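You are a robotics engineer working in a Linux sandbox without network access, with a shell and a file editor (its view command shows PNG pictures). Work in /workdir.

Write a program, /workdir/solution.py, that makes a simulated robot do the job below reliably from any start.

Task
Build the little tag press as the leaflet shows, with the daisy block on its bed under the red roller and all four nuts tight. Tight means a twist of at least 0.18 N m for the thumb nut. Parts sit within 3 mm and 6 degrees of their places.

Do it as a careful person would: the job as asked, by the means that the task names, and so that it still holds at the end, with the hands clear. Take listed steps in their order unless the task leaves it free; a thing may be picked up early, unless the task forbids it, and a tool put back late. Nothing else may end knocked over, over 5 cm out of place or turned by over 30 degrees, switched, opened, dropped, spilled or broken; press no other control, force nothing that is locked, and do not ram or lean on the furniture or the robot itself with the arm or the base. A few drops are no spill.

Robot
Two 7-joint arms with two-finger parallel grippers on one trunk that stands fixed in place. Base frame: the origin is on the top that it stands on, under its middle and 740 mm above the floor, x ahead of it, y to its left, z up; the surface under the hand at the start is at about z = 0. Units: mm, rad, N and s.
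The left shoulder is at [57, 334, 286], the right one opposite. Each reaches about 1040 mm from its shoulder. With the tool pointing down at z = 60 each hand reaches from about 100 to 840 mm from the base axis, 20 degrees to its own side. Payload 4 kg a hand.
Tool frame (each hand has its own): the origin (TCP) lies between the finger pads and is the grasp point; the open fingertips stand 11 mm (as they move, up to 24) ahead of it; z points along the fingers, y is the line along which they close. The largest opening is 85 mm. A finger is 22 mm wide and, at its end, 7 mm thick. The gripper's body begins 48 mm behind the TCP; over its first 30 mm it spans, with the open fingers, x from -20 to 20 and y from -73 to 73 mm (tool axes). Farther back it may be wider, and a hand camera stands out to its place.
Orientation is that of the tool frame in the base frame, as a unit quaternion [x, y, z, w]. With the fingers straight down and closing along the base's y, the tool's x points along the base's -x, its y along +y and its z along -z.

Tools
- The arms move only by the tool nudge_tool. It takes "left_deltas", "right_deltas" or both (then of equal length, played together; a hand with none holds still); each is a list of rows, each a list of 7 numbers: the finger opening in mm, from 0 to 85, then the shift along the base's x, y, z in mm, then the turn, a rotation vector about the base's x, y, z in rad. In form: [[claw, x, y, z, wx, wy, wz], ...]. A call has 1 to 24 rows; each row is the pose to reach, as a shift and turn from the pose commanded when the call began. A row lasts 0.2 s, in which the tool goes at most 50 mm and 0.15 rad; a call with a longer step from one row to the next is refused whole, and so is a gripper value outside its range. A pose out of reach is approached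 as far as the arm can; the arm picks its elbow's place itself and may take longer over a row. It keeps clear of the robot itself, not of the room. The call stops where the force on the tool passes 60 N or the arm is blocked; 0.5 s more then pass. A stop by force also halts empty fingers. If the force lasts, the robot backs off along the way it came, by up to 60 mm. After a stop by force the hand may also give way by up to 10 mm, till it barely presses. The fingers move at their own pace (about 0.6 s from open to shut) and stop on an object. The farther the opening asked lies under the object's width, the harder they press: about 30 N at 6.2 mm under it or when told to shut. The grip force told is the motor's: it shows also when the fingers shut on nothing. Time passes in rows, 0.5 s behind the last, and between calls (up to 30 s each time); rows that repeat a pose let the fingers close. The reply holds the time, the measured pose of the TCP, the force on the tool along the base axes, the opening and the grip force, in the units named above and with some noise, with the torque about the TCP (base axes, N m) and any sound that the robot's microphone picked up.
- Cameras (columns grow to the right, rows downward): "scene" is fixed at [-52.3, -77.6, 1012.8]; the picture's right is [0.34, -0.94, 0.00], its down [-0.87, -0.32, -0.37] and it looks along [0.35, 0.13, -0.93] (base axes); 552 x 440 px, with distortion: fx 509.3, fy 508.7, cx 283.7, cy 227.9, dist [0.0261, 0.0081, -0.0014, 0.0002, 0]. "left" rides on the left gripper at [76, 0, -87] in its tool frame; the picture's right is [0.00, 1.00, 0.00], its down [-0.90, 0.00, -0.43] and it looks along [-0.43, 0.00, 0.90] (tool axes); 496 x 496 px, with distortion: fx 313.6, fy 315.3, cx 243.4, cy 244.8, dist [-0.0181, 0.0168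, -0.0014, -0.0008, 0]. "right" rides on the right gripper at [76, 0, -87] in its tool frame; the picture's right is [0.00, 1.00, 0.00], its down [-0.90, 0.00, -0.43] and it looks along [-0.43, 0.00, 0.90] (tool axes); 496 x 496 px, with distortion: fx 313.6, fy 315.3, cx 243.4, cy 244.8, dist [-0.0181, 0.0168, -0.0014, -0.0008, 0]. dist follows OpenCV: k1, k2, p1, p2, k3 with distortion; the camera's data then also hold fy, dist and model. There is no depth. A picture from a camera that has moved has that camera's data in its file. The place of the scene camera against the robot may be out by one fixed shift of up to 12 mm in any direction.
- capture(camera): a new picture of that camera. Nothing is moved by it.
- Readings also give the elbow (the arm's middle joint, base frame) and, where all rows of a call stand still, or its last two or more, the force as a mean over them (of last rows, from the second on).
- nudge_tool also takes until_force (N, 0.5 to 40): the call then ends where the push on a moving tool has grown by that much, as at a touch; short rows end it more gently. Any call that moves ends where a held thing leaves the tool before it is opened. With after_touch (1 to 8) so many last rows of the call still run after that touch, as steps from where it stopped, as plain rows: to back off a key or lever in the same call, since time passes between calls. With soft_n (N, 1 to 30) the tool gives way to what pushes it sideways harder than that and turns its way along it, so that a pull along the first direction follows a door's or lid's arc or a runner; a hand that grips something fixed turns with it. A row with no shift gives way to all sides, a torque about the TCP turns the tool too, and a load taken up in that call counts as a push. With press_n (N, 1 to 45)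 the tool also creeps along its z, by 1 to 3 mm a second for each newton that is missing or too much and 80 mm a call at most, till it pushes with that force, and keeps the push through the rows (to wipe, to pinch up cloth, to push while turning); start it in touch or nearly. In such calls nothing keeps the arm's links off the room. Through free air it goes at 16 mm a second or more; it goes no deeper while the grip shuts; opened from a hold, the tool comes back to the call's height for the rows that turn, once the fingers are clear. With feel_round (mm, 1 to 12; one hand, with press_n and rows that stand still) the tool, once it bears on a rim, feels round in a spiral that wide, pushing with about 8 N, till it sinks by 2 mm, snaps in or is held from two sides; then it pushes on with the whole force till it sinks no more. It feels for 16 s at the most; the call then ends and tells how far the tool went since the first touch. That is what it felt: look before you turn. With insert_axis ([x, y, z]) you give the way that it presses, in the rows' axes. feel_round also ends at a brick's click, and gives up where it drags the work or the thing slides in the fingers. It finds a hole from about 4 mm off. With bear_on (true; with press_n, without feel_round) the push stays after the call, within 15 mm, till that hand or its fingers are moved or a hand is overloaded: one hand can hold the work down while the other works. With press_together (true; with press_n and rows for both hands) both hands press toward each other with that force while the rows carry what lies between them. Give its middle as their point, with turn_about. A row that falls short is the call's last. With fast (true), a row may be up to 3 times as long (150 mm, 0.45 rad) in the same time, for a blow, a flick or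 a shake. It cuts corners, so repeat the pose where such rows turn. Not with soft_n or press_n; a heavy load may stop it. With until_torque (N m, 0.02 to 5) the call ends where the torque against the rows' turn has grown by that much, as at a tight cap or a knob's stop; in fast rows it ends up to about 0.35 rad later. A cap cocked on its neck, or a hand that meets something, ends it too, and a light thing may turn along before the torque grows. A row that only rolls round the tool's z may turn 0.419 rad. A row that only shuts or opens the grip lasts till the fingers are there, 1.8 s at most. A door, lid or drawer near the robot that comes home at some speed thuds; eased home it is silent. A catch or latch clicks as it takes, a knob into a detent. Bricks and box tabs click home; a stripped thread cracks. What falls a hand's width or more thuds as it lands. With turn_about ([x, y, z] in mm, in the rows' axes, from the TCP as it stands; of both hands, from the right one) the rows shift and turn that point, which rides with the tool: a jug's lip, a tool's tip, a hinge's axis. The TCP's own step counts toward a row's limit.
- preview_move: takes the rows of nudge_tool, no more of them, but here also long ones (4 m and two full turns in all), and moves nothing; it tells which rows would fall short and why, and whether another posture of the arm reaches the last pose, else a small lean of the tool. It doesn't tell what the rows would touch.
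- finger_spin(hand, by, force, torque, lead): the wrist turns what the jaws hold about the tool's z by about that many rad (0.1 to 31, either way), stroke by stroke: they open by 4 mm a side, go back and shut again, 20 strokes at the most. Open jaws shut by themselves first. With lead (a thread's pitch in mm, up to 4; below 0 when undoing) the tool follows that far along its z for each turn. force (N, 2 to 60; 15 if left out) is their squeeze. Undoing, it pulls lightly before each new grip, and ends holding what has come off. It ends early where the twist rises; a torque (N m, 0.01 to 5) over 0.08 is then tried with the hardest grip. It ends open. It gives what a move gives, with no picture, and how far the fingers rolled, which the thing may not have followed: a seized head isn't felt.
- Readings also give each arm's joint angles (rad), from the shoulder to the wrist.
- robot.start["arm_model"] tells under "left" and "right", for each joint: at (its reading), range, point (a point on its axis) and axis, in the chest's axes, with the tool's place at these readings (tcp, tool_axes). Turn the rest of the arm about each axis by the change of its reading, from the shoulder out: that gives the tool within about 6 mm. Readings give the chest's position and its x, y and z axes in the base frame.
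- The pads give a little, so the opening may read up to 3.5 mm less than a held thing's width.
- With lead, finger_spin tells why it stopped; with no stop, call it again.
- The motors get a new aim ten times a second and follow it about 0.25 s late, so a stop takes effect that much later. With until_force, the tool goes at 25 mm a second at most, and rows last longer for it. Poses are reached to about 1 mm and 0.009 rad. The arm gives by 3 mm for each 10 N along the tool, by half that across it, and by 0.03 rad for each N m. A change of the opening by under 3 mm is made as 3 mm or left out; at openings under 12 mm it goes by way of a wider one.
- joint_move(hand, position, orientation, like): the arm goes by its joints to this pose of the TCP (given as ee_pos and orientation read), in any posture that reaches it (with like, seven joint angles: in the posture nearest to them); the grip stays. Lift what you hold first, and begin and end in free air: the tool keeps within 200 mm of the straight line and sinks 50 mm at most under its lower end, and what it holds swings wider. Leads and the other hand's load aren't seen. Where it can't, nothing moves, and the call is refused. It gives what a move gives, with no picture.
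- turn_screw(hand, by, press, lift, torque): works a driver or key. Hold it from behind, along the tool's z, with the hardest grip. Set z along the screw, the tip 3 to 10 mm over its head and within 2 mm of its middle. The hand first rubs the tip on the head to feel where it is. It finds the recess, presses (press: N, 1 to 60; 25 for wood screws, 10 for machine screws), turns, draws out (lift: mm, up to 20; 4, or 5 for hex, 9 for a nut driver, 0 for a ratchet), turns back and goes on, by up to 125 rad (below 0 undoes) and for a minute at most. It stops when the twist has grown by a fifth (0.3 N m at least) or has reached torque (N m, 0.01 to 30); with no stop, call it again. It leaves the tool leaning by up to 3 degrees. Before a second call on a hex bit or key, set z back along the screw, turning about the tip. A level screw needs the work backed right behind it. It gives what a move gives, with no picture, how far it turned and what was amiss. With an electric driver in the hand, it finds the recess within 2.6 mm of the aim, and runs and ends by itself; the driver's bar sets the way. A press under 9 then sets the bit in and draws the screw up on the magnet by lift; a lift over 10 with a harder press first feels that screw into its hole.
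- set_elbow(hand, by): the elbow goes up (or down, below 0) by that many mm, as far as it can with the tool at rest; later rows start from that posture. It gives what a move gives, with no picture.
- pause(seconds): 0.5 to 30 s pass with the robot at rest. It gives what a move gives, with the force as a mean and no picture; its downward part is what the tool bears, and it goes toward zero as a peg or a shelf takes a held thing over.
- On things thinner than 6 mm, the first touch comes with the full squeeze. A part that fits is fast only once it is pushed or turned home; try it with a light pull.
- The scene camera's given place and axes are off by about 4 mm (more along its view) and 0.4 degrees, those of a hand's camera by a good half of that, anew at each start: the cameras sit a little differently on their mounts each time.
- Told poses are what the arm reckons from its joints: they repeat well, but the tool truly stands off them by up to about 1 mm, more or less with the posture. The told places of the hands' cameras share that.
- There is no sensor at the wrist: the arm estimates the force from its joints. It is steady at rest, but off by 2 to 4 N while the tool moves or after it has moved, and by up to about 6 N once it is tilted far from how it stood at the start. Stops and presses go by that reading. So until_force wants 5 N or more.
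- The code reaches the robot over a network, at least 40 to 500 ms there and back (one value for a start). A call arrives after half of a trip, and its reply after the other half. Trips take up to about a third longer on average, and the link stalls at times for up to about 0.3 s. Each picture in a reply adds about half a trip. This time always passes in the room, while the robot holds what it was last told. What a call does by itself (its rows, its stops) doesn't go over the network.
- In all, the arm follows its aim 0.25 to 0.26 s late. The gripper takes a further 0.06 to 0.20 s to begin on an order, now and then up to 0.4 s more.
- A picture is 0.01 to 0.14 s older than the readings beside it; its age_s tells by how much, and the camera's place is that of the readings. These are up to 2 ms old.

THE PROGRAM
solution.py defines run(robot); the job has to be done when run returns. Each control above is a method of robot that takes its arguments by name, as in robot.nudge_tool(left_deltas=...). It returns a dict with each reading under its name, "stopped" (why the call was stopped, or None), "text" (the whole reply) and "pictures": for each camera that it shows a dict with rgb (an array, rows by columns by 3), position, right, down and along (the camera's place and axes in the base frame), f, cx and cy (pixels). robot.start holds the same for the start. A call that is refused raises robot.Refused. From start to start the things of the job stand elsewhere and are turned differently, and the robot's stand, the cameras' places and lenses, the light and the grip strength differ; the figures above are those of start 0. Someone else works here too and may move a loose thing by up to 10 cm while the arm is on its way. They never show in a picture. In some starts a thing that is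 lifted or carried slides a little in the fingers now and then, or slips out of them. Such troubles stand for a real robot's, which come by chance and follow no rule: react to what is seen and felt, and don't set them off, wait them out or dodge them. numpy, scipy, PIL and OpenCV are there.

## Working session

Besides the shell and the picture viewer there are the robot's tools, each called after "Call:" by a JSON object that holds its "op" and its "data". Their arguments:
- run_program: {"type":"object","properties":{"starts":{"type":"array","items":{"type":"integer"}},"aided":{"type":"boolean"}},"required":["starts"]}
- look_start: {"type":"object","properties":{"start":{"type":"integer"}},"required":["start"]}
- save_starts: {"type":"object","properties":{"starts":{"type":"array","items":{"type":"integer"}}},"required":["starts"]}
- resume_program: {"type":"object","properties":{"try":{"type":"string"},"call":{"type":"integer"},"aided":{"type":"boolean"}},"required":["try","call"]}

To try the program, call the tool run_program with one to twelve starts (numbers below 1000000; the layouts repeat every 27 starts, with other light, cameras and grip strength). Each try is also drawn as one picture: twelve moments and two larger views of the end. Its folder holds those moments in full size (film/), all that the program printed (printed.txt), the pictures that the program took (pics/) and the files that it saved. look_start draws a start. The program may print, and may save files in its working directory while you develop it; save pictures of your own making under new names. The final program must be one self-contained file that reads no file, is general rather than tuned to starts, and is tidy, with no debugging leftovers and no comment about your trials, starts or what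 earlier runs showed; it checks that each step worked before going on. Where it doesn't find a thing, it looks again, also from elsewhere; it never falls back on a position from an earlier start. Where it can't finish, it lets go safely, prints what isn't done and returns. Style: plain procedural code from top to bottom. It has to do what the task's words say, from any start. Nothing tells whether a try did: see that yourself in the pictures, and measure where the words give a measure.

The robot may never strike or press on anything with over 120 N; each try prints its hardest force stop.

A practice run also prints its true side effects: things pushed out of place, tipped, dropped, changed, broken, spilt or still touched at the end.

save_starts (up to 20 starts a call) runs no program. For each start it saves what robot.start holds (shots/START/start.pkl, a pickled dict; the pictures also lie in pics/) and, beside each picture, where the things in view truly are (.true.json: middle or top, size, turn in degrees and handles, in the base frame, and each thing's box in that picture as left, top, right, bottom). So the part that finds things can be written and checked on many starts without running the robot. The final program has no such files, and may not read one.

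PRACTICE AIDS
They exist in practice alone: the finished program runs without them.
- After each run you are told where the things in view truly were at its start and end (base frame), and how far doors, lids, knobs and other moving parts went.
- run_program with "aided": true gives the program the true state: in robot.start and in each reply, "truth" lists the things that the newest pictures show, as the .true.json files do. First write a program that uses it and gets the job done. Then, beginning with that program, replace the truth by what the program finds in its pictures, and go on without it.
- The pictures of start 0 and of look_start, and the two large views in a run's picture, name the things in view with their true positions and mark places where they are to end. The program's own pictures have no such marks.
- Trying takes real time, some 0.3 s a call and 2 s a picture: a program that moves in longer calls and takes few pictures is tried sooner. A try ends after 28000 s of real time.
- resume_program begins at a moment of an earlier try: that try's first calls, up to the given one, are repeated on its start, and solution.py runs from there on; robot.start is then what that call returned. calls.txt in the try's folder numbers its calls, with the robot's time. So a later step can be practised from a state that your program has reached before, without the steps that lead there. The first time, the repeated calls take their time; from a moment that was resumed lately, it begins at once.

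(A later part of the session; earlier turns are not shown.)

```bash
mkdir -p /workdir/src; cd /workdir/src; cat > a_head.py <<'E'
"""Builds the tag press step by step, as its leaflet shows.

Every part is a small solid model. The hand cameras find the parts by colour and then measure them by
fitting the models' edges to the picture: on the table, in the fingers and on the press.
Poses are 4 x 4 matrices in the base frame, in mm and rad.
"""
import itertools

import cv2
import numpy as np
from scipy.spatial import cKDTree
from scipy.spatial.transform import Rotation

PI = np.pi
BOTH = (-1, 1)
HANDS = ("left", "right")
UP = np.array([0.0, 0.0, 1.0])

state = {}


# ---------------------------------------------------------------- poses

def pose(shift=(0, 0, 0), turn=(0, 0, 0)):
    result = np.eye(4)
    result[:3, :3] = cv2.Rodrigues(np.array(turn, float))[0]
    result[:3, 3] = shift
    return result


def flat(x, y, yaw=0.0, z=0.0):
    return pose((x, y, z), (0, 0, yaw))


def inverse(frame):
    return np.linalg.inv(frame)


def apply(frame, points):
    return np.asarray(points) @ frame[:3, :3].T + frame[:3, 3]


def raised(frame, height):
    return pose((0, 0, height)) @ frame


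def yaw_of(frame):
    return np.arctan2(frame[1, 0], frame[0, 0])


def turn_between(start, end):
    return Rotation.from_matrix(end[:3, :3] @ start[:3, :3].T).as_rotvec()


def distance(one, other):
    return np.linalg.norm(one[:3, 3] - other[:3, 3])


def unit(vectors):
    return vectors / (np.linalg.norm(vectors, axis=-1, keepdims=True) + 1e-12)


def wrap(angle):
    return (angle + PI) % (2 * PI) - PI


def pointing_down(x, y, z, yaw):
    """A tool pose with the fingers straight down; the camera looks toward the direction yaw."""
    return flat(x, y, yaw, z) @ pose(turn=(0, PI, 0))


E
cat > b_shapes.py <<'E'
# ---------------------------------------------------------------- solid models
# A piece is (convex solids as rows of planes, edge samples). An edge sample is a row of: point, tangent,
# the normals of the two faces that meet there, and a radius if it stands for the outline of a round rod.

def lifted(points, axis, height):
    return np.insert(np.atleast_2d(points).astype(float), axis, height, axis=1)


def edge(start, end, normal, other_normal, gap, radius=0.0):
    start, end = np.ravel(start), np.ravel(end)
    count = max(1, round(np.linalg.norm(end - start) / gap))
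    rest = [*unit(end - start), *normal, *other_normal, radius]
    return [[*(start + (k + 0.5) / count * (end - start)), *rest] for k in range(count)]


def prism(corners, axis, span, gap=2.0):
    corners = np.array(corners, float)
    sides = unit(np.roll(corners, -1, 0) - corners)[:, ::-1] * (1, -1)
    sides *= np.sign(((corners - corners.mean(0)) * sides).sum(1))[:, None]
    normals, cap = lifted(sides, axis, 0), np.eye(3)[axis]
    low, high = lifted(corners, axis, min(span)), lifted(corners, axis, max(span))
    planes = np.vstack([np.c_[normals, (sides * corners).sum(1)], [*cap, max(span)], [*-cap, -min(span)]])
    samples = []
    for k in range(len(corners)):
        samples += edge(high[k - 1], high[k], normals[k - 1], cap, gap)
        samples += edge(low[k - 1], low[k], normals[k - 1], -cap, gap)
        samples += edge(low[k], high[k], normals[k], normals[k - 1], gap)
    return [planes], samples


def box(xs, ys, zs, gap=2.0):
    return prism([(xs[0], ys[0]), (xs[1], ys[0]), (xs[1], ys[1]), (xs[0], ys[1])], 2, zs, gap)


def circle(count):
    angles = np.arange(count) * 2 * PI / count
    return np.c_[np.cos(angles), np.sin(angles)]


def ring(middle, radius, axis, height, facing=1, rim=False):
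    """A circle on a face: the mouth of a hole, or the rim of a rod."""
    spokes = circle(max(12, round(3.5 * radius)))
    cap = np.eye(3)[axis] * facing
    rows = zip(lifted(middle + radius * spokes, axis, height), lifted(spokes[:, ::-1] * (-1, 1), axis, 0),
               lifted(spokes, axis, 0))
    return [], [[*point, *tangent, *(spoke if rim else cap), *cap, 0] for point, tangent, spoke in rows]


def rod(middle, radius, axis, span, gap=2.0, rims=True):
    solids, _ = prism(middle + radius * circle(12), axis, span, 1e3)
    low, high = sorted(span)
    samples = []
    for side, height in zip(BOTH, (low, high)):
        samples += edge(lifted(middle, axis, low), lifted(middle, axis, high), [0] * 3, [0] * 3, gap, side * radius)
        samples += ring(middle, radius, axis, height, side, True)[1] if rims else []
    return solids, samples


def model(pieces):
    """Joins pieces, leaving out the edges that lie inside or flush with another piece."""
    solids = [solid for piece in pieces for solid in piece[0]]
    edges = np.array([row for piece in pieces for row in piece[1]])
    points, first, second = edges[:, :3], edges[:, 6:9], edges[:, 9:12]
    cosine = (first * second).sum(1, keepdims=True)
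    covered = np.zeros(len(edges), bool)
    for one, other in ((first, second), (second, first)):
        probes = points + 0.1 * one - 0.1 * (other - cosine * one)
        for solid in solids:
            covered |= np.all(probes @ solid[:, :3].T < solid[:, 3] - 1e-6, axis=1)
    edges = edges[~covered]
    return {"solids": solids, "edges": edges, "low": edges[:, :3].min(0), "high": edges[:, :3].max(0)}


def guide_block(height, web):
    """A block whose flanges slide over a side frame; web is what the axle's notch leaves of its middle."""
    pieces = [box((-5.5, 5.5), (-11, 11), web)]
    for a in BOTH:
        pieces.append(box((a * 5.5, a * 10.5), (-11, 11), (0, height)))
        pieces += [box((a * 10.5, a * 15), (b * 8.7, b * 11), (0, height)) for b in BOTH]
    return model(pieces)


def make_models():
    """Each part has its origin under its middle as it stands upright; the rollers' origin is on their axis."""
    base = [box((-100, 100), (-70, 70), (0, 14), 4)]
    frame = [box((-5.6, 5.6), (-8, 8), (0, 17))]
    bar = [box((-37, 37), (-8, 8), (0, 10))]
    bed = [box((-80, 80), (-28, 28), (0, 10), 3)]
    rubber = [rod((0, 0), 16, 0, (-37.5, 37.5)), rod((0, 0), 5, 0, (-64, 64), 3, False)]
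    for a in BOTH:
        base.append(box((a * 56.3, a * 67.8), (-30.6, 30.6), (14, 51), 3))
        for b in BOTH:
            base += [box((a * 56.3, a * 67.8), (b * 30.6, b * 34), (14, 57.4), 3),
                     rod((a * STUD[0], b * STUD[1]), 2.9, 2, (14, 136.5), 3, False),
                     ring((a * STUD[0], b * STUD[1]), 2, 2, STUD_TOP)]
        frame += [prism([(a * 37, 0), (a * 37, 100), (a * 12.8, 100), (a * 11.2, 97), (a * 11.2, 0)], 1, (-8, 8)),
                  prism([(a * 11.2, 0), (a * 11.2, 33), (a * 7.8, 33), (a * 5.6, 30.8), (a * 5.6, 0)], 1, (-8, 8)),
                  box((-19.5, 19.5), (a * 8, a * 14), (0, 3.5)), ring((a * STUD[0], 0), 3.65, 2, 100)]
        bar += [ring((a * STUD[0], 0), 3.8, 2, 10), ring((a * STUD[0], 0), 3.8, 2, 0, -1)]
        bed += [box((a * 25.8, a * 28.5), (-22.4, 22.4), (10, 14)), box((-25.8, 25.8), (a * 19.9, a * 22.4), (10, 14))]
        rubber.append(rod((0, 0), 14, 0, (a * 64, a * 80)))
    petal = np.array([(4, 0), (7.4, 3.5), (11.8, 3.5), (15.4, 0), (11.8, -3.5), (7.4, -3.5)])
    petals = [prism(petal @ [[c, s], [-s, c]], 2, (15, 17.5), 4) for c, s in circle(6)]
    return {
        "base": model(base), "frame": model(frame), "bar": model(bar), "bed": model(bed), "rubber": model(rubber),
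        "steel": model([rod((0, 0), 14.7, 0, (-36.5, 36.5)), rod((0, 0), 7.5, 0, (-40, 40)),
                        rod((0, 0), 4.8, 0, (-58, 58), 1.5)]),
        "daisy": model([box((-25, 25), (-19, 19), (0, 15))] + petals),
        "bearing": guide_block(50.5, (0, 44.5)),
        "pressure": guide_block(18.7, (4, 18.7)),
        "nut": model([rod((0, 0), 12.85, 2, (5, 15)), rod((0, 0), 8, 2, (0, 5)),
                      ring((0, 0), 3.1, 2, 15), ring((0, 0), 3.1, 2, 0, -1)]),
        "rest": model([box((-35, 35), (-60, 60), (0, 7), 4)]),
        "leaflet": model([prism([(0, 0), (2, 0), (136, 265), (134, 265)], 1, (-210, 210), 8)]),
    }


STUD = (27.0, 50.0)
STUD_TOP = 138.0
MODELS = make_models()


E
cat > c_camera.py <<'E'
# ---------------------------------------------------------------- cameras and edge fitting

MOUNT = np.array([[0, -0.90264, -0.43040, 75.8], [1, 0, 0, 0], [0, -0.43040, 0.90264, -86.3], [0, 0, 0, 1]])
PAD_EDGES = [((11, 49.5, -23), (11, 49.5, 3), 12), ((11, 44.4, -23), (11, 44.4, 3), 12),
             ((9.5, 45, 10.6), (9.5, 48, 10.6), 8), ((11, 45, -25.7), (11, 48.3, -25.7), 6),
             ((-4, 42.5, 11.05), (4, 42.5, 11.05), 10), ((-10.25, 42.5, -10), (-10.25, 42.5, 2), 10)]


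def fingertip(opening):
    """How far the fingertips stand ahead of the TCP."""
    return np.interp(opening, (0, 16, 30, 45, 56, 66, 74, 85), (24, 23.8, 23, 21.3, 19.3, 17, 14.7, 11))


def finger_solids(opening):
    """The fingers as they hide things from their hand's camera, in the tool frame."""
    inner, tip = opening / 2, fingertip(opening)
    pieces = [box((-30, 30), (-40, 40), (-70, -46), 1e3)]
    for a in BOTH:
        pieces += [box((-12, 12), (a * (inner - 0.4), a * (inner + 9)), (tip - 39, tip + 0.8), 1e3),
                   box((-9, 9), (a * (inner + 7), a * (inner + 16)), (tip - 39, tip - 4), 1e3),
                   box((-20, 20), (a * (inner * 0.6), a * 75), (-70, tip - 41), 1e3)]
    return {"solids": [piece[0][0] for piece in pieces]}


def make_view(picture, camera):
    return {"rgb": picture["rgb"], "camera": camera, "focal": np.array([picture["f"], picture["fy"]]),
            "centre": np.array([picture["cx"], picture["cy"]]), "dist": np.array(picture["dist"], float),
            "image": cv2.GaussianBlur(picture["rgb"].astype(np.float32), (0, 0), 0.7), "blockers": []}


def hand_view(picture, position, opening, mount):
    tool = np.eye(4)
    axes = np.column_stack([picture["right"], picture["down"], picture["along"]]) @ MOUNT[:3, :3].T
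    tool[:3, :3], tool[:3, 3] = Rotation.from_matrix(axes).as_matrix(), position
    view = make_view(picture, tool @ mount)
    view.update(tool=tool, opening=opening, blockers=[(finger_solids(opening), tool)])
    return view


def project(view, points):
    local = (np.asarray(points) - view["camera"][:3, 3]) @ view["camera"][:3, :3]
    depth = np.maximum(local[..., 2], 1.0)
    x, y = local[..., 0] / depth, local[..., 1] / depth
    k1, k2, p1, p2 = view["dist"][:4]
    square = np.minimum(x * x + y * y, 4.0)
    gain = 1 + k1 * square + k2 * square ** 2
    bent = np.stack([x * gain + 2 * p1 * x * y + p2 * (square + 2 * x * x),
                     y * gain + 2 * p2 * x * y + p1 * (square + 2 * y * y)], -1)
    return bent * view["focal"] + view["centre"]


def on_level(view, pixels, height):
    """Where the rays through these pixels meet the level plane at that height."""
    matrix = np.array([[view["focal"][0], 0, view["centre"][0]], [0, view["focal"][1], view["centre"][1]], [0, 0, 1]])
    straight = cv2.undistortPoints(np.reshape(pixels, (-1, 1, 2)).astype(float), matrix, view["dist"])[:, 0]
    rays = np.c_[straight, np.ones(len(straight))] @ view["camera"][:3, :3].T
    eye = view["camera"][:3, 3]
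    return eye + rays * ((height - eye[2]) / np.minimum(rays[:, 2:], -0.02))


def in_picture(view, pixels, border=3):
    return np.all((pixels >= border) & (pixels < np.array(view["rgb"].shape[1::-1]) - border), axis=-1)


def sample(image, pixels):
    pixels = np.asarray(pixels, np.float32)
    return cv2.remap(image, pixels[..., 0], pixels[..., 1], cv2.INTER_CUBIC, borderMode=cv2.BORDER_REPLICATE)


def hidden(points, eye, things):
    """Which points are hidden from the eye by these (model, pose) pairs."""
    result = np.zeros(len(points), bool)
    for shape, frame in things:
        back = inverse(frame)
        local, local_eye = apply(back, points), apply(back, eye)
        for solid in shape["solids"]:
            at_point = solid[:, 3:] - 0.12 - solid[:, :3] @ local.T
            at_eye = (solid[:, 3] - 0.12 - solid[:, :3] @ local_eye)[:, None]
            rate = at_point - at_eye
            along = at_point / np.where(np.abs(rate) < 1e-9, 1e-9, rate)
            result |= np.where(rate < 0, along, 0).max(0).clip(0) < np.where(rate >= 0, along, 1).min(0).clip(None, 1)
    return result


def edge_points(edges, frame, eye):
    """The edge samples in the base frame, a rod's outline set to where the eye sees it."""
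    points, tangents, radius = apply(frame, edges[:, :3]), edges[:, 3:6] @ frame[:3, :3].T, edges[:, 12:]
    toward = eye - points
    toward -= tangents * (toward * tangents).sum(1, keepdims=True)
    sine = radius / np.maximum(np.linalg.norm(toward, axis=1, keepdims=True), 20)
    toward = unit(toward)
    return points + radius * (np.sqrt(1 - sine ** 2) * np.cross(tangents, toward) + sine * toward), tangents


def edge_pixels(view, points, tangents):
    """Pixels, edge normals in the picture, and pixels per mm along the edge."""
    pixels = project(view, points)
    run = project(view, points + 0.1 * tangents) - pixels
    return pixels, unit(run)[:, ::-1] * (-1, 1), np.linalg.norm(run, axis=1) * 10


def visible_edges(view, shape, frame, others=(), most=None):
    edges = shape["edges"]
    if most and len(edges) > most:
        edges = edges[np.linspace(0, len(edges) - 1, most).astype(int)]
    eye = view["camera"][:3, 3]
    points, tangents = edge_points(edges, frame, eye)
    pixels, _, stretch = edge_pixels(view, points, tangents)
    scale = view["focal"][0] / np.linalg.norm(points - eye, axis=1)
    keep = in_picture(view, pixels) & (stretch > 0.2 * scale)
    keep[keep] = ~hidden(points[keep], eye, [(shape, frame), *others, *view["blockers"]])
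    return edges[keep]


def nearest_edge(view, pixels, normals, reach):
    """For each sample: how far along its normal the picture has an edge, and how strong that is."""
    steps = np.arange(-reach - 1.5, reach + 1.51, 0.5)
    line = pixels[:, None] + steps[None, :, None] * normals[:, None]
    sideways = (normals[:, ::-1] * (-1, 1))[:, None]
    profile = sum(sample(view["image"], line + k * sideways) for k in (-1, 0, 1)) / 3
    slope = np.linalg.norm(profile[:, 2:] - profile[:, :-2], axis=2)
    before, here, after, steps = slope[:, :-2], slope[:, 1:-1], slope[:, 2:], steps[2:-2]
    peaks = (here >= before) & (here > after) & (here > 2.5)
    merit = np.where(peaks, np.sqrt(here) * np.exp(-0.5 * (steps / reach) ** 2), 0)
    best = (np.arange(len(pixels)), merit.argmax(1))
    offset = steps[best[1]] + 0.25 * (before - after)[best] / np.minimum((before - 2 * here + after)[best], -1e-6)
    return np.where(peaks[best], offset, reach), np.where(peaks[best], here[best], 0)


def crowded(pixels, normals):
    """Which samples have a second edge running so close by that the two blur into one."""
    one, other = cKDTree(pixels).query_pairs(4, output_type="ndarray").T
    apart = np.abs(((pixels[one] - pixels[other]) * normals[one]).sum(1))
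    close = (np.abs((normals[one] * normals[other]).sum(1)) > 0.9) & (apart > 0.7) & (apart < 2.6)
    result = np.zeros(len(pixels), bool)
    result[one[close]] = result[other[close]] = True
    return result


def fit(view, things, spread, axes=None, others=(), reaches=(6, 4, 3, 2, 2, 1.5)):
    """Moves (model, pose) pairs as one body till their edges lie on the picture's.

    spread is how far they may be off along and about the axes. Returns the motion, the share of the
    visible edge samples that were found, and the number of those samples.
    """
    axes = pose(things[0][1][:3, 3]) if axes is None else axes
    eye, along = view["camera"][:3, 3], view["camera"][:3, 2]
    change, motion, weights = np.zeros(6), np.eye(4), 1 / np.array(spread, float) ** 2
    for step, reach in enumerate(reaches):
        moved = [(shape, motion @ frame) for shape, frame in things]
        if step in (0, 3):
            seen = [visible_edges(view, *thing, [*moved[:k], *moved[k + 1:], *others]) for k, thing in enumerate(moved)]
        found = [edge_points(edges, frame, eye) for edges, (_, frame) in zip(seen, moved)]
        points, tangents = (np.vstack(column) for column in zip(*found))
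        if len(points) < 12:
            return motion, 0.0, len(points)
        pixels, normals, _ = edge_pixels(view, points, tangents)
        offset, strength = nearest_edge(view, pixels, normals, reach)
        trust = np.minimum(strength / 15, 1) ** 2 / (1 + (offset / (0.3 * reach)) ** 2)
        if reach <= 3:
            trust[crowded(pixels, normals)] *= 0.15
        depth = ((points - eye) @ along)[:, None]
        across = normals @ view["camera"][:3, :2].T
        slope = view["focal"][0] / depth * (across - along * ((points - eye) * across).sum(1, keepdims=True) / depth)
        rows = np.c_[slope @ axes[:3, :3], np.cross(points - axes[:3, 3], slope) @ axes[:3, :3]]
        change += np.linalg.solve(rows.T @ (rows * trust[:, None]) + np.diag(weights),
                                  rows.T @ (trust * offset) - weights * change)
        motion = axes @ pose(change[:3], change[3:]) @ inverse(axes)
    return motion, float(np.mean((np.abs(offset) < 0.9) & (strength > 4))), len(points)


def calibrate(picture):
    """The camera's true place on its hand, from where it sees the open fingers' pads, and how well they fit."""
    rows = [row for a in BOTH for start, end, count in PAD_EDGES
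            for row in edge(np.multiply(start, (1, a, 1)), np.multiply(end, (1, a, 1)), UP, UP,
                            np.linalg.norm(np.subtract(end, start)) / count)]
    pads = {"solids": [], "edges": np.array(rows)}
    view = make_view(picture, MOUNT)
    points = pads["edges"][:, :3]
    _, normals, _ = edge_pixels(view, points, pads["edges"][:, 3:6])
    across = np.arange(-4.5, 4.6, 0.4)
    shifts = np.array(list(itertools.product(across, across, np.arange(-9, 9.1, 1.0)))) @ MOUNT[:3, :3].T
    pixels = project(view, points + shifts[:, None])
    contrast = np.linalg.norm(sample(view["image"], pixels + normals) - sample(view["image"], pixels - normals), axis=2)
    rough = pose(shifts[np.sqrt(contrast).mean(1).argmax()])
    motion, share, _ = fit(view, [(pads, rough)], (5, 5, 5, 1e-4, 1e-4, 0.003), pose(), reaches=(2.5, 2, 2, 1.5, 1.5))
    return inverse(motion @ rough) @ MOUNT, share


E
cat > e_arm.py <<'E'
# ---------------------------------------------------------------- the arms

UPPER_ARM, FOREARM, WRIST = 420.8, 314.4, 309.5
SIDE = {"left": 1, "right": -1}
SWIVELS = (0.35, 0.0, 0.7, -0.35, 1.0)


def shoulder(hand):
    point = state["start"]["arm_model"][hand]["point"]
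    return np.add(state["start"]["chest position"], (point[0][0], point[0][1], point[1][2]))


def euler_angles(matrix):
    return (np.arctan2(matrix[1, 2], matrix[0, 2]), np.arccos(np.clip(matrix[2, 2], -1, 1)),
            np.arctan2(matrix[2, 1], -matrix[2, 0]))


def posture(hand, tool, swivel):
    """Joint angles for a tool pose with the elbow swung outward by swivel, the elbow, and the room to the limits."""
    side, root = SIDE[hand], shoulder(hand)
    line = tool[:3, 3] - WRIST * tool[:3, 2] - root
    length = np.linalg.norm(line)
    if not 200 < length < UPPER_ARM + FOREARM - 3:
        return None, None, -1.0
    line /= length
    along = (UPPER_ARM ** 2 - FOREARM ** 2 + length ** 2) / (2 * length)
    upward = unit(UP - line[2] * line)
    outward = np.cos(swivel) * upward + np.sin(swivel) * side * np.cross(upward, line)
    upper = (along * line + np.sqrt(UPPER_ARM ** 2 - along ** 2) * outward) / UPPER_ARM
    lower = (length * line - UPPER_ARM * upper) / FOREARM
    hinge = unit(np.cross(upper, lower))
    first = euler_angles(np.column_stack([np.cross(hinge, upper), hinge, upper]))
    last = euler_angles(np.array([np.cross(hinge, lower), hinge, lower]) @ tool[:3, :3] * (-1, -1, 1))
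    joints = np.array([*first, np.arccos(upper @ lower), *last]) * (-side, 1, side, 1, side, 1, side)
    limits = np.array(state["start"]["arm_model"][hand]["range"])
    room = min((joints - limits[:, 0]).min(), (limits[:, 1] - joints).min())
    return joints, root + UPPER_ARM * upper, room


def best_posture(hand, tool):
    options = [posture(hand, tool, swivel) for swivel in SWIVELS]
    return max(options, key=lambda option: min(option[2], 0.3))


def command(name, **arguments):
    reply = getattr(state["robot"], name)(**arguments)
    if "left_ee_pos" in reply:
        state["reply"] = reply
    return reply


def reading(hand, name):
    return state["reply"][f"{hand}_{name}"]


def tool_pose(hand):
    return pose(reading(hand, "ee_pos"), Rotation.from_quat(reading(hand, "orientation")).as_rotvec())


def look(hand):
    picture = command("capture", camera=hand)["pictures"][hand]
    view = hand_view(picture, reading(hand, "ee_pos"), reading(hand, "opening"), state["mount"][hand])
    view["hand"] = hand
    return view


def swing_to(hand, tool, joints=None):
    """Goes by the joints to a pose high in free air. Tells whether the robot took the order."""
    joints = best_posture(hand, tool)[0] if joints is None else joints
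    if joints is None:
        return False
    try:
        command("joint_move", hand=hand, position=tool[:3, 3].tolist(), like=joints.tolist(),
                orientation=Rotation.from_matrix(tool[:3, :3]).as_quat().tolist())
    except state["robot"].Refused:
        return False
    return distance(tool_pose(hand), tool) < 15


def between(start, end, count):
    turn = turn_between(start, end)
    shift = end[:3, 3] - start[:3, 3]
    return [pose(start[:3, 3] + shift * k / count, turn * k / count) @ pose(turn=turn_between(np.eye(4), start))
            for k in range(1, count + 1)]


def as_rows(start, poses, claw):
    return [[float(claw), *(goal[:3, 3] - start[:3, 3]).tolist(), *turn_between(start, goal).tolist()] for goal in poses]


def move(hand, goals, step=40.0, **options):
    """Goes through these poses in straight lines. Tells whether the tool came to the last one."""
    poses = [tool_pose(hand)]
    for goal in goals:
        count = max(distance(poses[-1], goal) / step, np.linalg.norm(turn_between(poses[-1], goal)) / 0.125, 1)
        poses += between(poses[-1], goal, int(np.ceil(count)))
    poses.append(poses[-1])
    for first in range(1, len(poses) - 1, 22):
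        rows = as_rows(poses[first - 1], poses[first:first + 22], state["claw"][hand])
        reply = command("nudge_tool", **{hand + "_deltas": rows}, **options)
        if reply["stopped"] or distance(tool_pose(hand), poses[first:first + 22][-1]) > 5:
            return False
    return True


def set_claw(hand, opening):
    state["claw"][hand] = float(np.clip(opening, 0, 85))
    command("nudge_tool", **{hand + "_deltas": [[state["claw"][hand], 0, 0, 0, 0, 0, 0]]})
    return reading(hand, "opening")


E
cd ..; cat > ex2.py <<'E'
import pickle,time
def run(robot):
    state.update(robot=robot,start=robot.start,reply=robot.start,claw={h:85. for h in HANDS},mount={h:MOUNT for h in HANDS})
    out=[];T=list(robot.start['truth'])
    def park(h): return swing_to(h,pointing_down(130,SIDE[h]*690,420,SIDE[h]*1.4))
    for h in HANDS: move(h,[raised(tool_pose(h),400-tool_pose(h)[2,3])])
    print(park('left'))
    for h in ('right','left'):
        s=SIDE[h]
        for x,y,z,yaw in [(300,600,430,3.6),(330,330,430,0),(600,330,380,0.1),(520,60,400,-0.2),(330,120,430,3.14)][::1]:
            t=pointing_down(x,s*y,z,s*yaw);t0=time.time()
            ok=swing_to(h,t)
            print(h,x,y,ok,best_posture(h,t)[0].round(2),reading(h,'joint angles'),state['reply']['t'],round(time.time()-t0,1))
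            r=robot.capture(camera=h)
            out.append(dict(hand=h,pic=r['pictures'][h],reply={k:v for k,v in state['reply'].items() if k not in('pictures','truth')},truth=r['truth']))
        park(h)
    r=robot.capture(camera='scene')
    pickle.dump(dict(views=out,scene=r['pictures']['scene'],truth=T+r['truth']),open('survey.pkl','wb'))
E
cat src/[a-e]_*.py ex2.py > solution.py; python3 -c "
import time;t=time.time()
from solution import *
print(time.time()-t,{k:len(m['edges']) for k,m in MODELS.items()})
import pickle
for i in range(0,12):
    D=pickle.load(open(f'shots/{i}/start.pkl','rb'));state['start']=D;state['reply']=D
    t=time.time();m,s=calibrate(D['pictures']['right']);print((m[:3,3]-MOUNT[:3,3]).round(2),round(s,2),turn_between(MOUNT,m).round(4),round(time.time()-t,2))
D=pickle.load(open(f'shots/0/start.pkl','rb'));state['start']=D;state['reply']=D
for h in HANDS: print(posture(h,tool_pose(h),.7),D[h+'_joint angles'])
"
```

```text
0.678717851638794 {'base': 652, 'frame': 710, 'bar': 252, 'bed': 500, 'rubber': 308, 'steel': 188, 'daisy': 280, 'bearing': 350, 'pressure': 218, 'nut': 142, 'rest': 200, 'leaflet': 360}
[ 0.13 -0.52  0.65] 0.92 [-0.      0.      0.0001] 1.11
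[-0.44  1.26  2.99] 0.94 [-0.     -0.      0.0004] 0.39
[ 1.8   1.   -3.75] 1.0 [-0.     -0.      0.0021] 0.26
[-0.81  0.22 -0.67] 0.98 [ 0.     -0.     -0.0023] 0.27
[-1.83  0.16 -0.93] 1.0 [ 0.     -0.     -0.0006] 0.23
[ 6.31  1.3  -3.79] 1.0 [-0.     -0.      0.0004] 0.28
[-0.21 -0.6   3.7 ] 0.99 [-0. -0. -0.] 0.32
[ 1.14  0.21 -1.1 ] 0.99 [-0.     -0.      0.0003] 0.63
[-2.23 -0.51 -1.87] 1.0 [ 0.     -0.     -0.0026] 0.35
[ 0.95  0.97 -3.45] 1.0 [-0.      0.      0.0016] 0.24
[-1.43 -0.56 -0.24] 1.0 [ 0.      0.     -0.0013] 0.25
[-0.04 -0.56 -3.21] 0.98 [-0.     0.     0.001] 0.24
(array([-0.71284475,  0.57805128, -1.32669702,  1.68102727,  0.5766782 ,
        1.34681661,  2.42854312]), array([233.83711944, 480.46641687, 638.33220505]), np.float64(0.6257868839809433)) [-0.668, 0.588, -1.264, 1.655, 0.578, 1.332, 2.45]
(array([-0.27794283,  0.56762902, -1.28474029,  1.50629385,  0.54478357,
        1.47360353,  2.1256342 ]), array([ 277.45403168, -391.97433628,  640.70932918]), np.float64(0.5684364730336502)) [0.052, 0.377, -0.632, 1.489, 0.225, 1.347, 2.442]
```

Call:
{"op": "run_program", "data": {"starts": [1,6,11], "aided": true}}

```text
start 1: the program ran to its end; ended at 108 s after 26 calls; force stops 0; side effects: none; picture: runs/007_start1/film.png
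truly, at the start (base frame, mm): tag press base middle [505.0, 305.0, 69.0], turned 180.0 degrees; side frame middle [701.0, 421.0, 50.0], turned 54.0 degrees; bearing block middle [451.0, 171.0, 25.0], turned 32.0 degrees; pressure block middle [660.0, 267.0, 9.0], turned -127.0 degrees; bridge bar middle [608.0, 460.0, 5.0], turned 19.0 degrees; side frame middle [101.0, 477.0, 50.0], turned -86.0 degrees; bearing block middle [369.0, 172.0, 25.0], turned 9.0 degrees; pressure block middle [479.0, 456.0, 9.0], turned -69.0 degrees; bridge bar middle [340.0, 317.0, 5.0], turned -132.0 degrees; steel roller middle [850.0, 269.0, 21.0], turned -152.0 degrees; rubber roller middle [910.0, 301.0, 22.0], turned -152.0 degrees; press bed middle [115.0, 204.0, 7.0], turned 176.0 degrees; daisy relief block middle [239.0, 141.0, 9.0], turned -82.0 degrees; thumb nut middle [361.0, 423.0, 8.0], turned -97.0 degrees; thumb nut middle [268.0, 260.0, 8.0], turned -99.0 degrees; thumb nut middle [20.0, 98.0, 8.0], turned -105.0 degrees
truly, at the end (base frame, mm): tag press base middle [505.0, 305.0, 69.0], turned 180.0 degrees; side frame middle [701.0, 421.0, 50.0], turned 54.0 degrees; bearing block middle [451.0, 171.0, 25.0], turned 32.0 degrees; pressure block middle [660.0, 267.0, 9.0], turned -127.0 degrees; bridge bar middle [608.0, 460.0, 5.0], turned 19.0 degrees; side frame middle [101.0, 477.0, 50.0], turned -86.0 degrees; bearing block middle [369.0, 172.0, 25.0], turned 9.0 degrees; pressure block middle [479.0, 456.0, 9.0], turned -69.0 degrees; bridge bar middle [340.0, 317.0, 5.0], turned -132.0 degrees; steel roller middle [850.0, 269.0, 21.0], turned -152.0 degrees; rubber roller middle [910.0, 301.0, 22.0], turned -152.0 degrees; press bed middle [115.0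, 204.0, 7.0], turned 176.0 degrees; daisy relief block middle [239.0, 141.0, 9.0], turned -82.0 degrees; thumb nut middle [361.0, 423.0, 8.0], turned -97.0 degrees; thumb nut middle [268.0, 260.0, 8.0], turned -99.0 degrees; thumb nut middle [20.0, 98.0, 8.0], turned -105.0 degrees
True
right 300 600 True [-1.75  0.23 -1.2   1.34  0.22  1.71  0.14] [-1.674, 0.25, -1.105, 1.316, 0.222, 1.707, 0.155] 25.0 7.0
right 330 330 True [-1.52  0.39 -2.11  1.56  0.34  1.78  2.59] [-1.396, 0.429, -2.011, 1.534, 0.394, 1.785, 2.578] 32.9 7.6
right 600 330 True [-0.36  0.69 -0.95  0.83  0.56  1.82  2.73] [-0.34, 0.709, -0.942, 0.81, 0.576, 1.817, 2.731] 36.4 3.2
right 520 60 True [ 0.53  0.57 -0.    0.78  0.    1.79  2.81] [0.511, 0.574, -0.044, 0.771, 0.026, 1.799, 2.798] 39.6 2.7
right 330 120 True [-0.43  0.21 -1.38  1.39  0.21  1.71 -0.91] [-0.323, 0.227, -1.255, 1.365, 0.216, 1.702, -0.89] 51.1 10.6
left 300 600 True [-1.75  0.23 -1.2   1.34  0.22  1.71  0.14] [-1.667, 0.253, -1.103, 1.312, 0.227, 1.714, 0.148] 70.0 8.1
left 330 330 True [-1.52  0.39 -2.11  1.56  0.34  1.78  2.59] [-1.396, 0.433, -2.018, 1.536, 0.398, 1.787, 2.569] 77.8 7.8
left 600 330 True [-0.36  0.69 -0.95  0.83  0.56  1.82  2.73] [-0.344, 0.716, -0.962, 0.806, 0.586, 1.826, 2.724] 81.6 3.7
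left 520 60 True [ 0.53  0.57 -0.    0.78  0.    1.79  2.81] [0.513, 0.572, -0.038, 0.771, 0.023, 1.798, 2.796] 84.8 3.2
left 330 120 True [-0.43  0.21 -1.38  1.39  0.21  1.71 -0.91] [-0.34, 0.23, -1.285, 1.37, 0.227, 1.7, -0.901] 96.4 9.7

start 6: the program ran to its end; ended at 111 s after 26 calls; force stops 0; side effects: none; picture: runs/007_start6/film.png
truly, at the start (base frame, mm): tag press base middle [234.0, -223.0, 69.0], turned -24.0 degrees; side frame middle [-4.0, 118.0, 50.0], turned -10.0 degrees; bearing block middle [374.0, -63.0, 25.0], turned -26.0 degrees; pressure block middle [120.0, 189.0, 9.0], turned -28.0 degrees; bridge bar middle [123.0, -85.0, 5.0], turned 98.0 degrees; side frame middle [544.0, -453.0, 50.0], turned 60.0 degrees; bearing block middle [648.0, -229.0, 25.0], turned -76.0 degrees; pressure block middle [354.0, -8.0, 9.0], turned 2.0 degrees; bridge bar middle [450.0, -335.0, 5.0], turned 134.0 degrees; steel roller middle [189.0, 7.0, 21.0], turned -44.0 degrees; rubber roller middle [140.0, 54.0, 22.0], turned -44.0 degrees; press bed middle [557.0, -211.0, 7.0], turned 55.0 degrees; daisy relief block middle [361.0, -135.0, 9.0], turned -153.0 degrees; thumb nut middle [688.0, -196.0, 8.0], turned -178.0 degrees; thumb nut middle [710.0, -427.0, 8.0], turned -111.0 degrees; thumb nut middle [435.0, -388.0, 8.0], turned -20.0 degrees
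truly, at the end (base frame, mm): tag press base middle [234.0, -223.0, 69.0], turned -24.0 degrees; side frame middle [-4.0, 118.0, 50.0], turned -10.0 degrees; bearing block middle [374.0, -63.0, 25.0], turned -26.0 degrees; pressure block middle [120.0, 189.0, 9.0], turned -28.0 degrees; bridge bar middle [123.0, -85.0, 5.0], turned 98.0 degrees; side frame middle [544.0, -453.0, 50.0], turned 60.0 degrees; bearing block middle [648.0, -229.0, 25.0], turned -76.0 degrees; pressure block middle [354.0, -8.0, 9.0], turned 2.0 degrees; bridge bar middle [450.0, -335.0, 5.0], turned 134.0 degrees; steel roller middle [189.0, 7.0, 21.0], turned -44.0 degrees; rubber roller middle [140.0, 54.0, 22.0], turned -44.0 degrees; press bed middle [557.0, -211.0, 7.0], turned 55.0 degrees; daisy relief block middle [361.0, -135.0, 9.0], turned -153.0 degrees; thumb nut middle [710.0, -427.0, 8.0], turned -111.0 degrees; thumb nut middle [435.0, -388.0, 8.0], turned -20.0 degrees; thumb nut middle [449.0, -159.0, 8.0], turned -177.0 degrees
True
right 300 600 True [-1.75  0.23 -1.19  1.34  0.22  1.71  0.14] [-1.663, 0.25, -1.1, 1.316, 0.229, 1.71, 0.147] 20.8 9.3
right 330 330 True [-1.52  0.39 -2.11  1.56  0.34  1.78  2.59] [-1.396, 0.429, -2.014, 1.536, 0.396, 1.785, 2.573] 29.4 8.7
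right 600 330 True [-0.36  0.69 -0.95  0.83  0.56  1.82  2.73] [-0.34, 0.716, -0.951, 0.803, 0.583, 1.826, 2.728] 33.7 4.3
right 520 60 True [ 0.53  0.57  0.    0.78 -0.    1.79  2.81] [0.513, 0.574, -0.038, 0.77, 0.021, 1.803, 2.801] 37.5 3.7
right 330 120 True [-0.43  0.21 -1.38  1.39  0.21  1.71 -0.91] [-0.328, 0.234, -1.271, 1.367, 0.222, 1.703, -0.901] 49.7 12.2
left 300 600 True [-1.75  0.23 -1.19  1.34  0.22  1.71  0.14] [-1.669, 0.243, -1.098, 1.318, 0.222, 1.705, 0.161] 69.7 8.7
left 330 330 True [-1.52  0.39 -2.11  1.56  0.34  1.78  2.59] [-1.389, 0.431, -2.011, 1.532, 0.396, 1.789, 2.567] 78.3 8.6
left 600 330 True [-0.36  0.69 -0.95  0.83  0.56  1.82  2.73] [-0.342, 0.716, -0.958, 0.805, 0.586, 1.827, 2.731] 82.6 3.8
left 520 60 True [ 0.53  0.57  0.    0.78 -0.    1.79  2.81] [0.511, 0.569, -0.045, 0.778, 0.026, 1.791, 2.8] 86.5 3.7
left 330 120 True [-0.43  0.21 -1.38  1.39  0.21  1.71 -0.91] [-0.325, 0.225, -1.253, 1.367, 0.215, 1.702, -0.888] 98.8 12.7

start 11: the program ran to its end; ended at 102 s after 26 calls; force stops 0; side effects: none; picture: runs/007_start11/film.png
truly, at the start (base frame, mm): tag press base middle [282.0, -12.0, 69.0], turned -91.0 degrees; side frame middle [366.0, 230.0, 50.0], turned -1.0 degrees; bearing block middle [421.0, -56.0, 25.0], turned -165.0 degrees; pressure block middle [369.0, 124.0, 9.0], turned 7.0 degrees; bridge bar middle [249.0, 215.0, 5.0], turned 11.0 degrees; bearing block middle [479.0, -305.0, 25.0], turned -158.0 degrees; bridge bar middle [151.0, -110.0, 5.0], turned -57.0 degrees; steel roller middle [374.0, 314.0, 21.0], turned -80.0 degrees; rubber roller middle [361.0, 381.0, 22.0], turned -80.0 degrees; press bed middle [396.0, -250.0, 7.0], turned -91.0 degrees; daisy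 relief block middle [451.0, -424.0, 9.0], turned -116.0 degrees; thumb nut middle [420.0, 55.0, 8.0], turned -99.0 degrees; thumb nut middle [600.0, -219.0, 8.0], turned 69.0 degrees; thumb nut middle [328.0, -270.0, 8.0], turned 150.0 degrees; thumb nut middle [85.0, -88.0, 8.0], turned 9.0 degrees; leaflet middle [562.0, 54.0, 133.0], turned -88.0 degrees
truly, at the end (base frame, mm): tag press base middle [282.0, -12.0, 69.0], turned -91.0 degrees; side frame middle [366.0, 230.0, 50.0], turned -1.0 degrees; bearing block middle [421.0, -56.0, 25.0], turned -165.0 degrees; pressure block middle [369.0, 124.0, 9.0], turned 7.0 degrees; bridge bar middle [249.0, 215.0, 5.0], turned 11.0 degrees; side frame middle [214.0, -333.0, 50.0], turned 120.0 degrees; bearing block middle [479.0, -305.0, 25.0], turned -158.0 degrees; pressure block middle [134.0, -200.0, 9.0], turned 143.0 degrees; bridge bar middle [151.0, -110.0, 5.0], turned -57.0 degrees; steel roller middle [374.0, 314.0, 21.0], turned -80.0 degrees; rubber roller middle [361.0, 381.0, 22.0], turned -80.0 degrees; press bed middle [396.0, -250.0, 7.0], turned -91.0 degrees; daisy relief block middle [451.0, -424.0, 9.0], turned -116.0 degrees; thumb nut middle [420.0, 55.0, 8.0], turned -99.0 degrees; thumb nut middle [600.0, -219.0, 8.0], turned 69.0 degrees; thumb nut middle [328.0, -270.0, 8.0], turned 150.0 degrees
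True
right 300 600 True [-1.75  0.23 -1.2   1.34  0.22  1.71  0.14] [-1.677, 0.253, -1.121, 1.318, 0.232, 1.709, 0.14] 20.3 10.5
right 330 330 True [-1.52  0.39 -2.11  1.56  0.34  1.78  2.59] [-1.4, 0.428, -2.014, 1.536, 0.396, 1.782, 2.573] 28.1 8.0
right 600 330 True [-0.36  0.69 -0.95  0.83  0.56  1.82  2.73] [-0.342, 0.71, -0.949, 0.81, 0.581, 1.82, 2.73] 31.6 3.8
right 520 60 True [ 0.53  0.57 -0.    0.78  0.    1.79  2.81] [0.511, 0.574, -0.044, 0.771, 0.026, 1.801, 2.796] 34.8 3.3
right 330 120 True [-0.43  0.21 -1.38  1.39  0.21  1.71 -0.91] [-0.328, 0.234, -1.272, 1.365, 0.225, 1.705, -0.902] 46.2 11.2
left 300 600 True [-1.75  0.23 -1.2   1.34  0.22  1.71  0.14] [-1.66, 0.243, -1.082, 1.316, 0.216, 1.707, 0.166] 65.1 8.9
left 330 330 True [-1.52  0.39 -2.11  1.56  0.34  1.78  2.59] [-1.395, 0.431, -2.014, 1.534, 0.394, 1.787, 2.574] 72.9 7.4
left 600 330 True [-0.36  0.69 -0.95  0.83  0.56  1.82  2.73] [-0.342, 0.712, -0.951, 0.806, 0.581, 1.822, 2.733] 76.5 4.1
left 520 60 True [ 0.53  0.57 -0.    0.78  0.    1.79  2.81] [0.515, 0.572, -0.037, 0.773, 0.023, 1.798, 2.798] 79.6 3.5
left 330 120 True [-0.43  0.21 -1.38  1.39  0.21  1.71 -0.91] [-0.332, 0.227, -1.26, 1.368, 0.215, 1.7, -0.892] 91.1 10.2
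```

```bash
cd /workdir; ls; ls runs src v | head -100
```

```text
d2.py
d3.py
d4.py
dims.py
eng0.py
ex1.py
ex2.py
lib0.py
meas.py
pics
plotlay.py
runs
shots
solution.py
src
start0
v
vis0.py
runs:
003_start11
004_start11
005_start0
006_start7
007_start1
007_start11
007_start6

src:
a_head.py
b_shapes.py
c_camera.py
e_arm.py

v:
a.png
b.png
lay.png
leaf0.png
leaf1.png
leaf2.png
m0.png
m1.png
m2.png
m3.png
m4.png
s0.png
```

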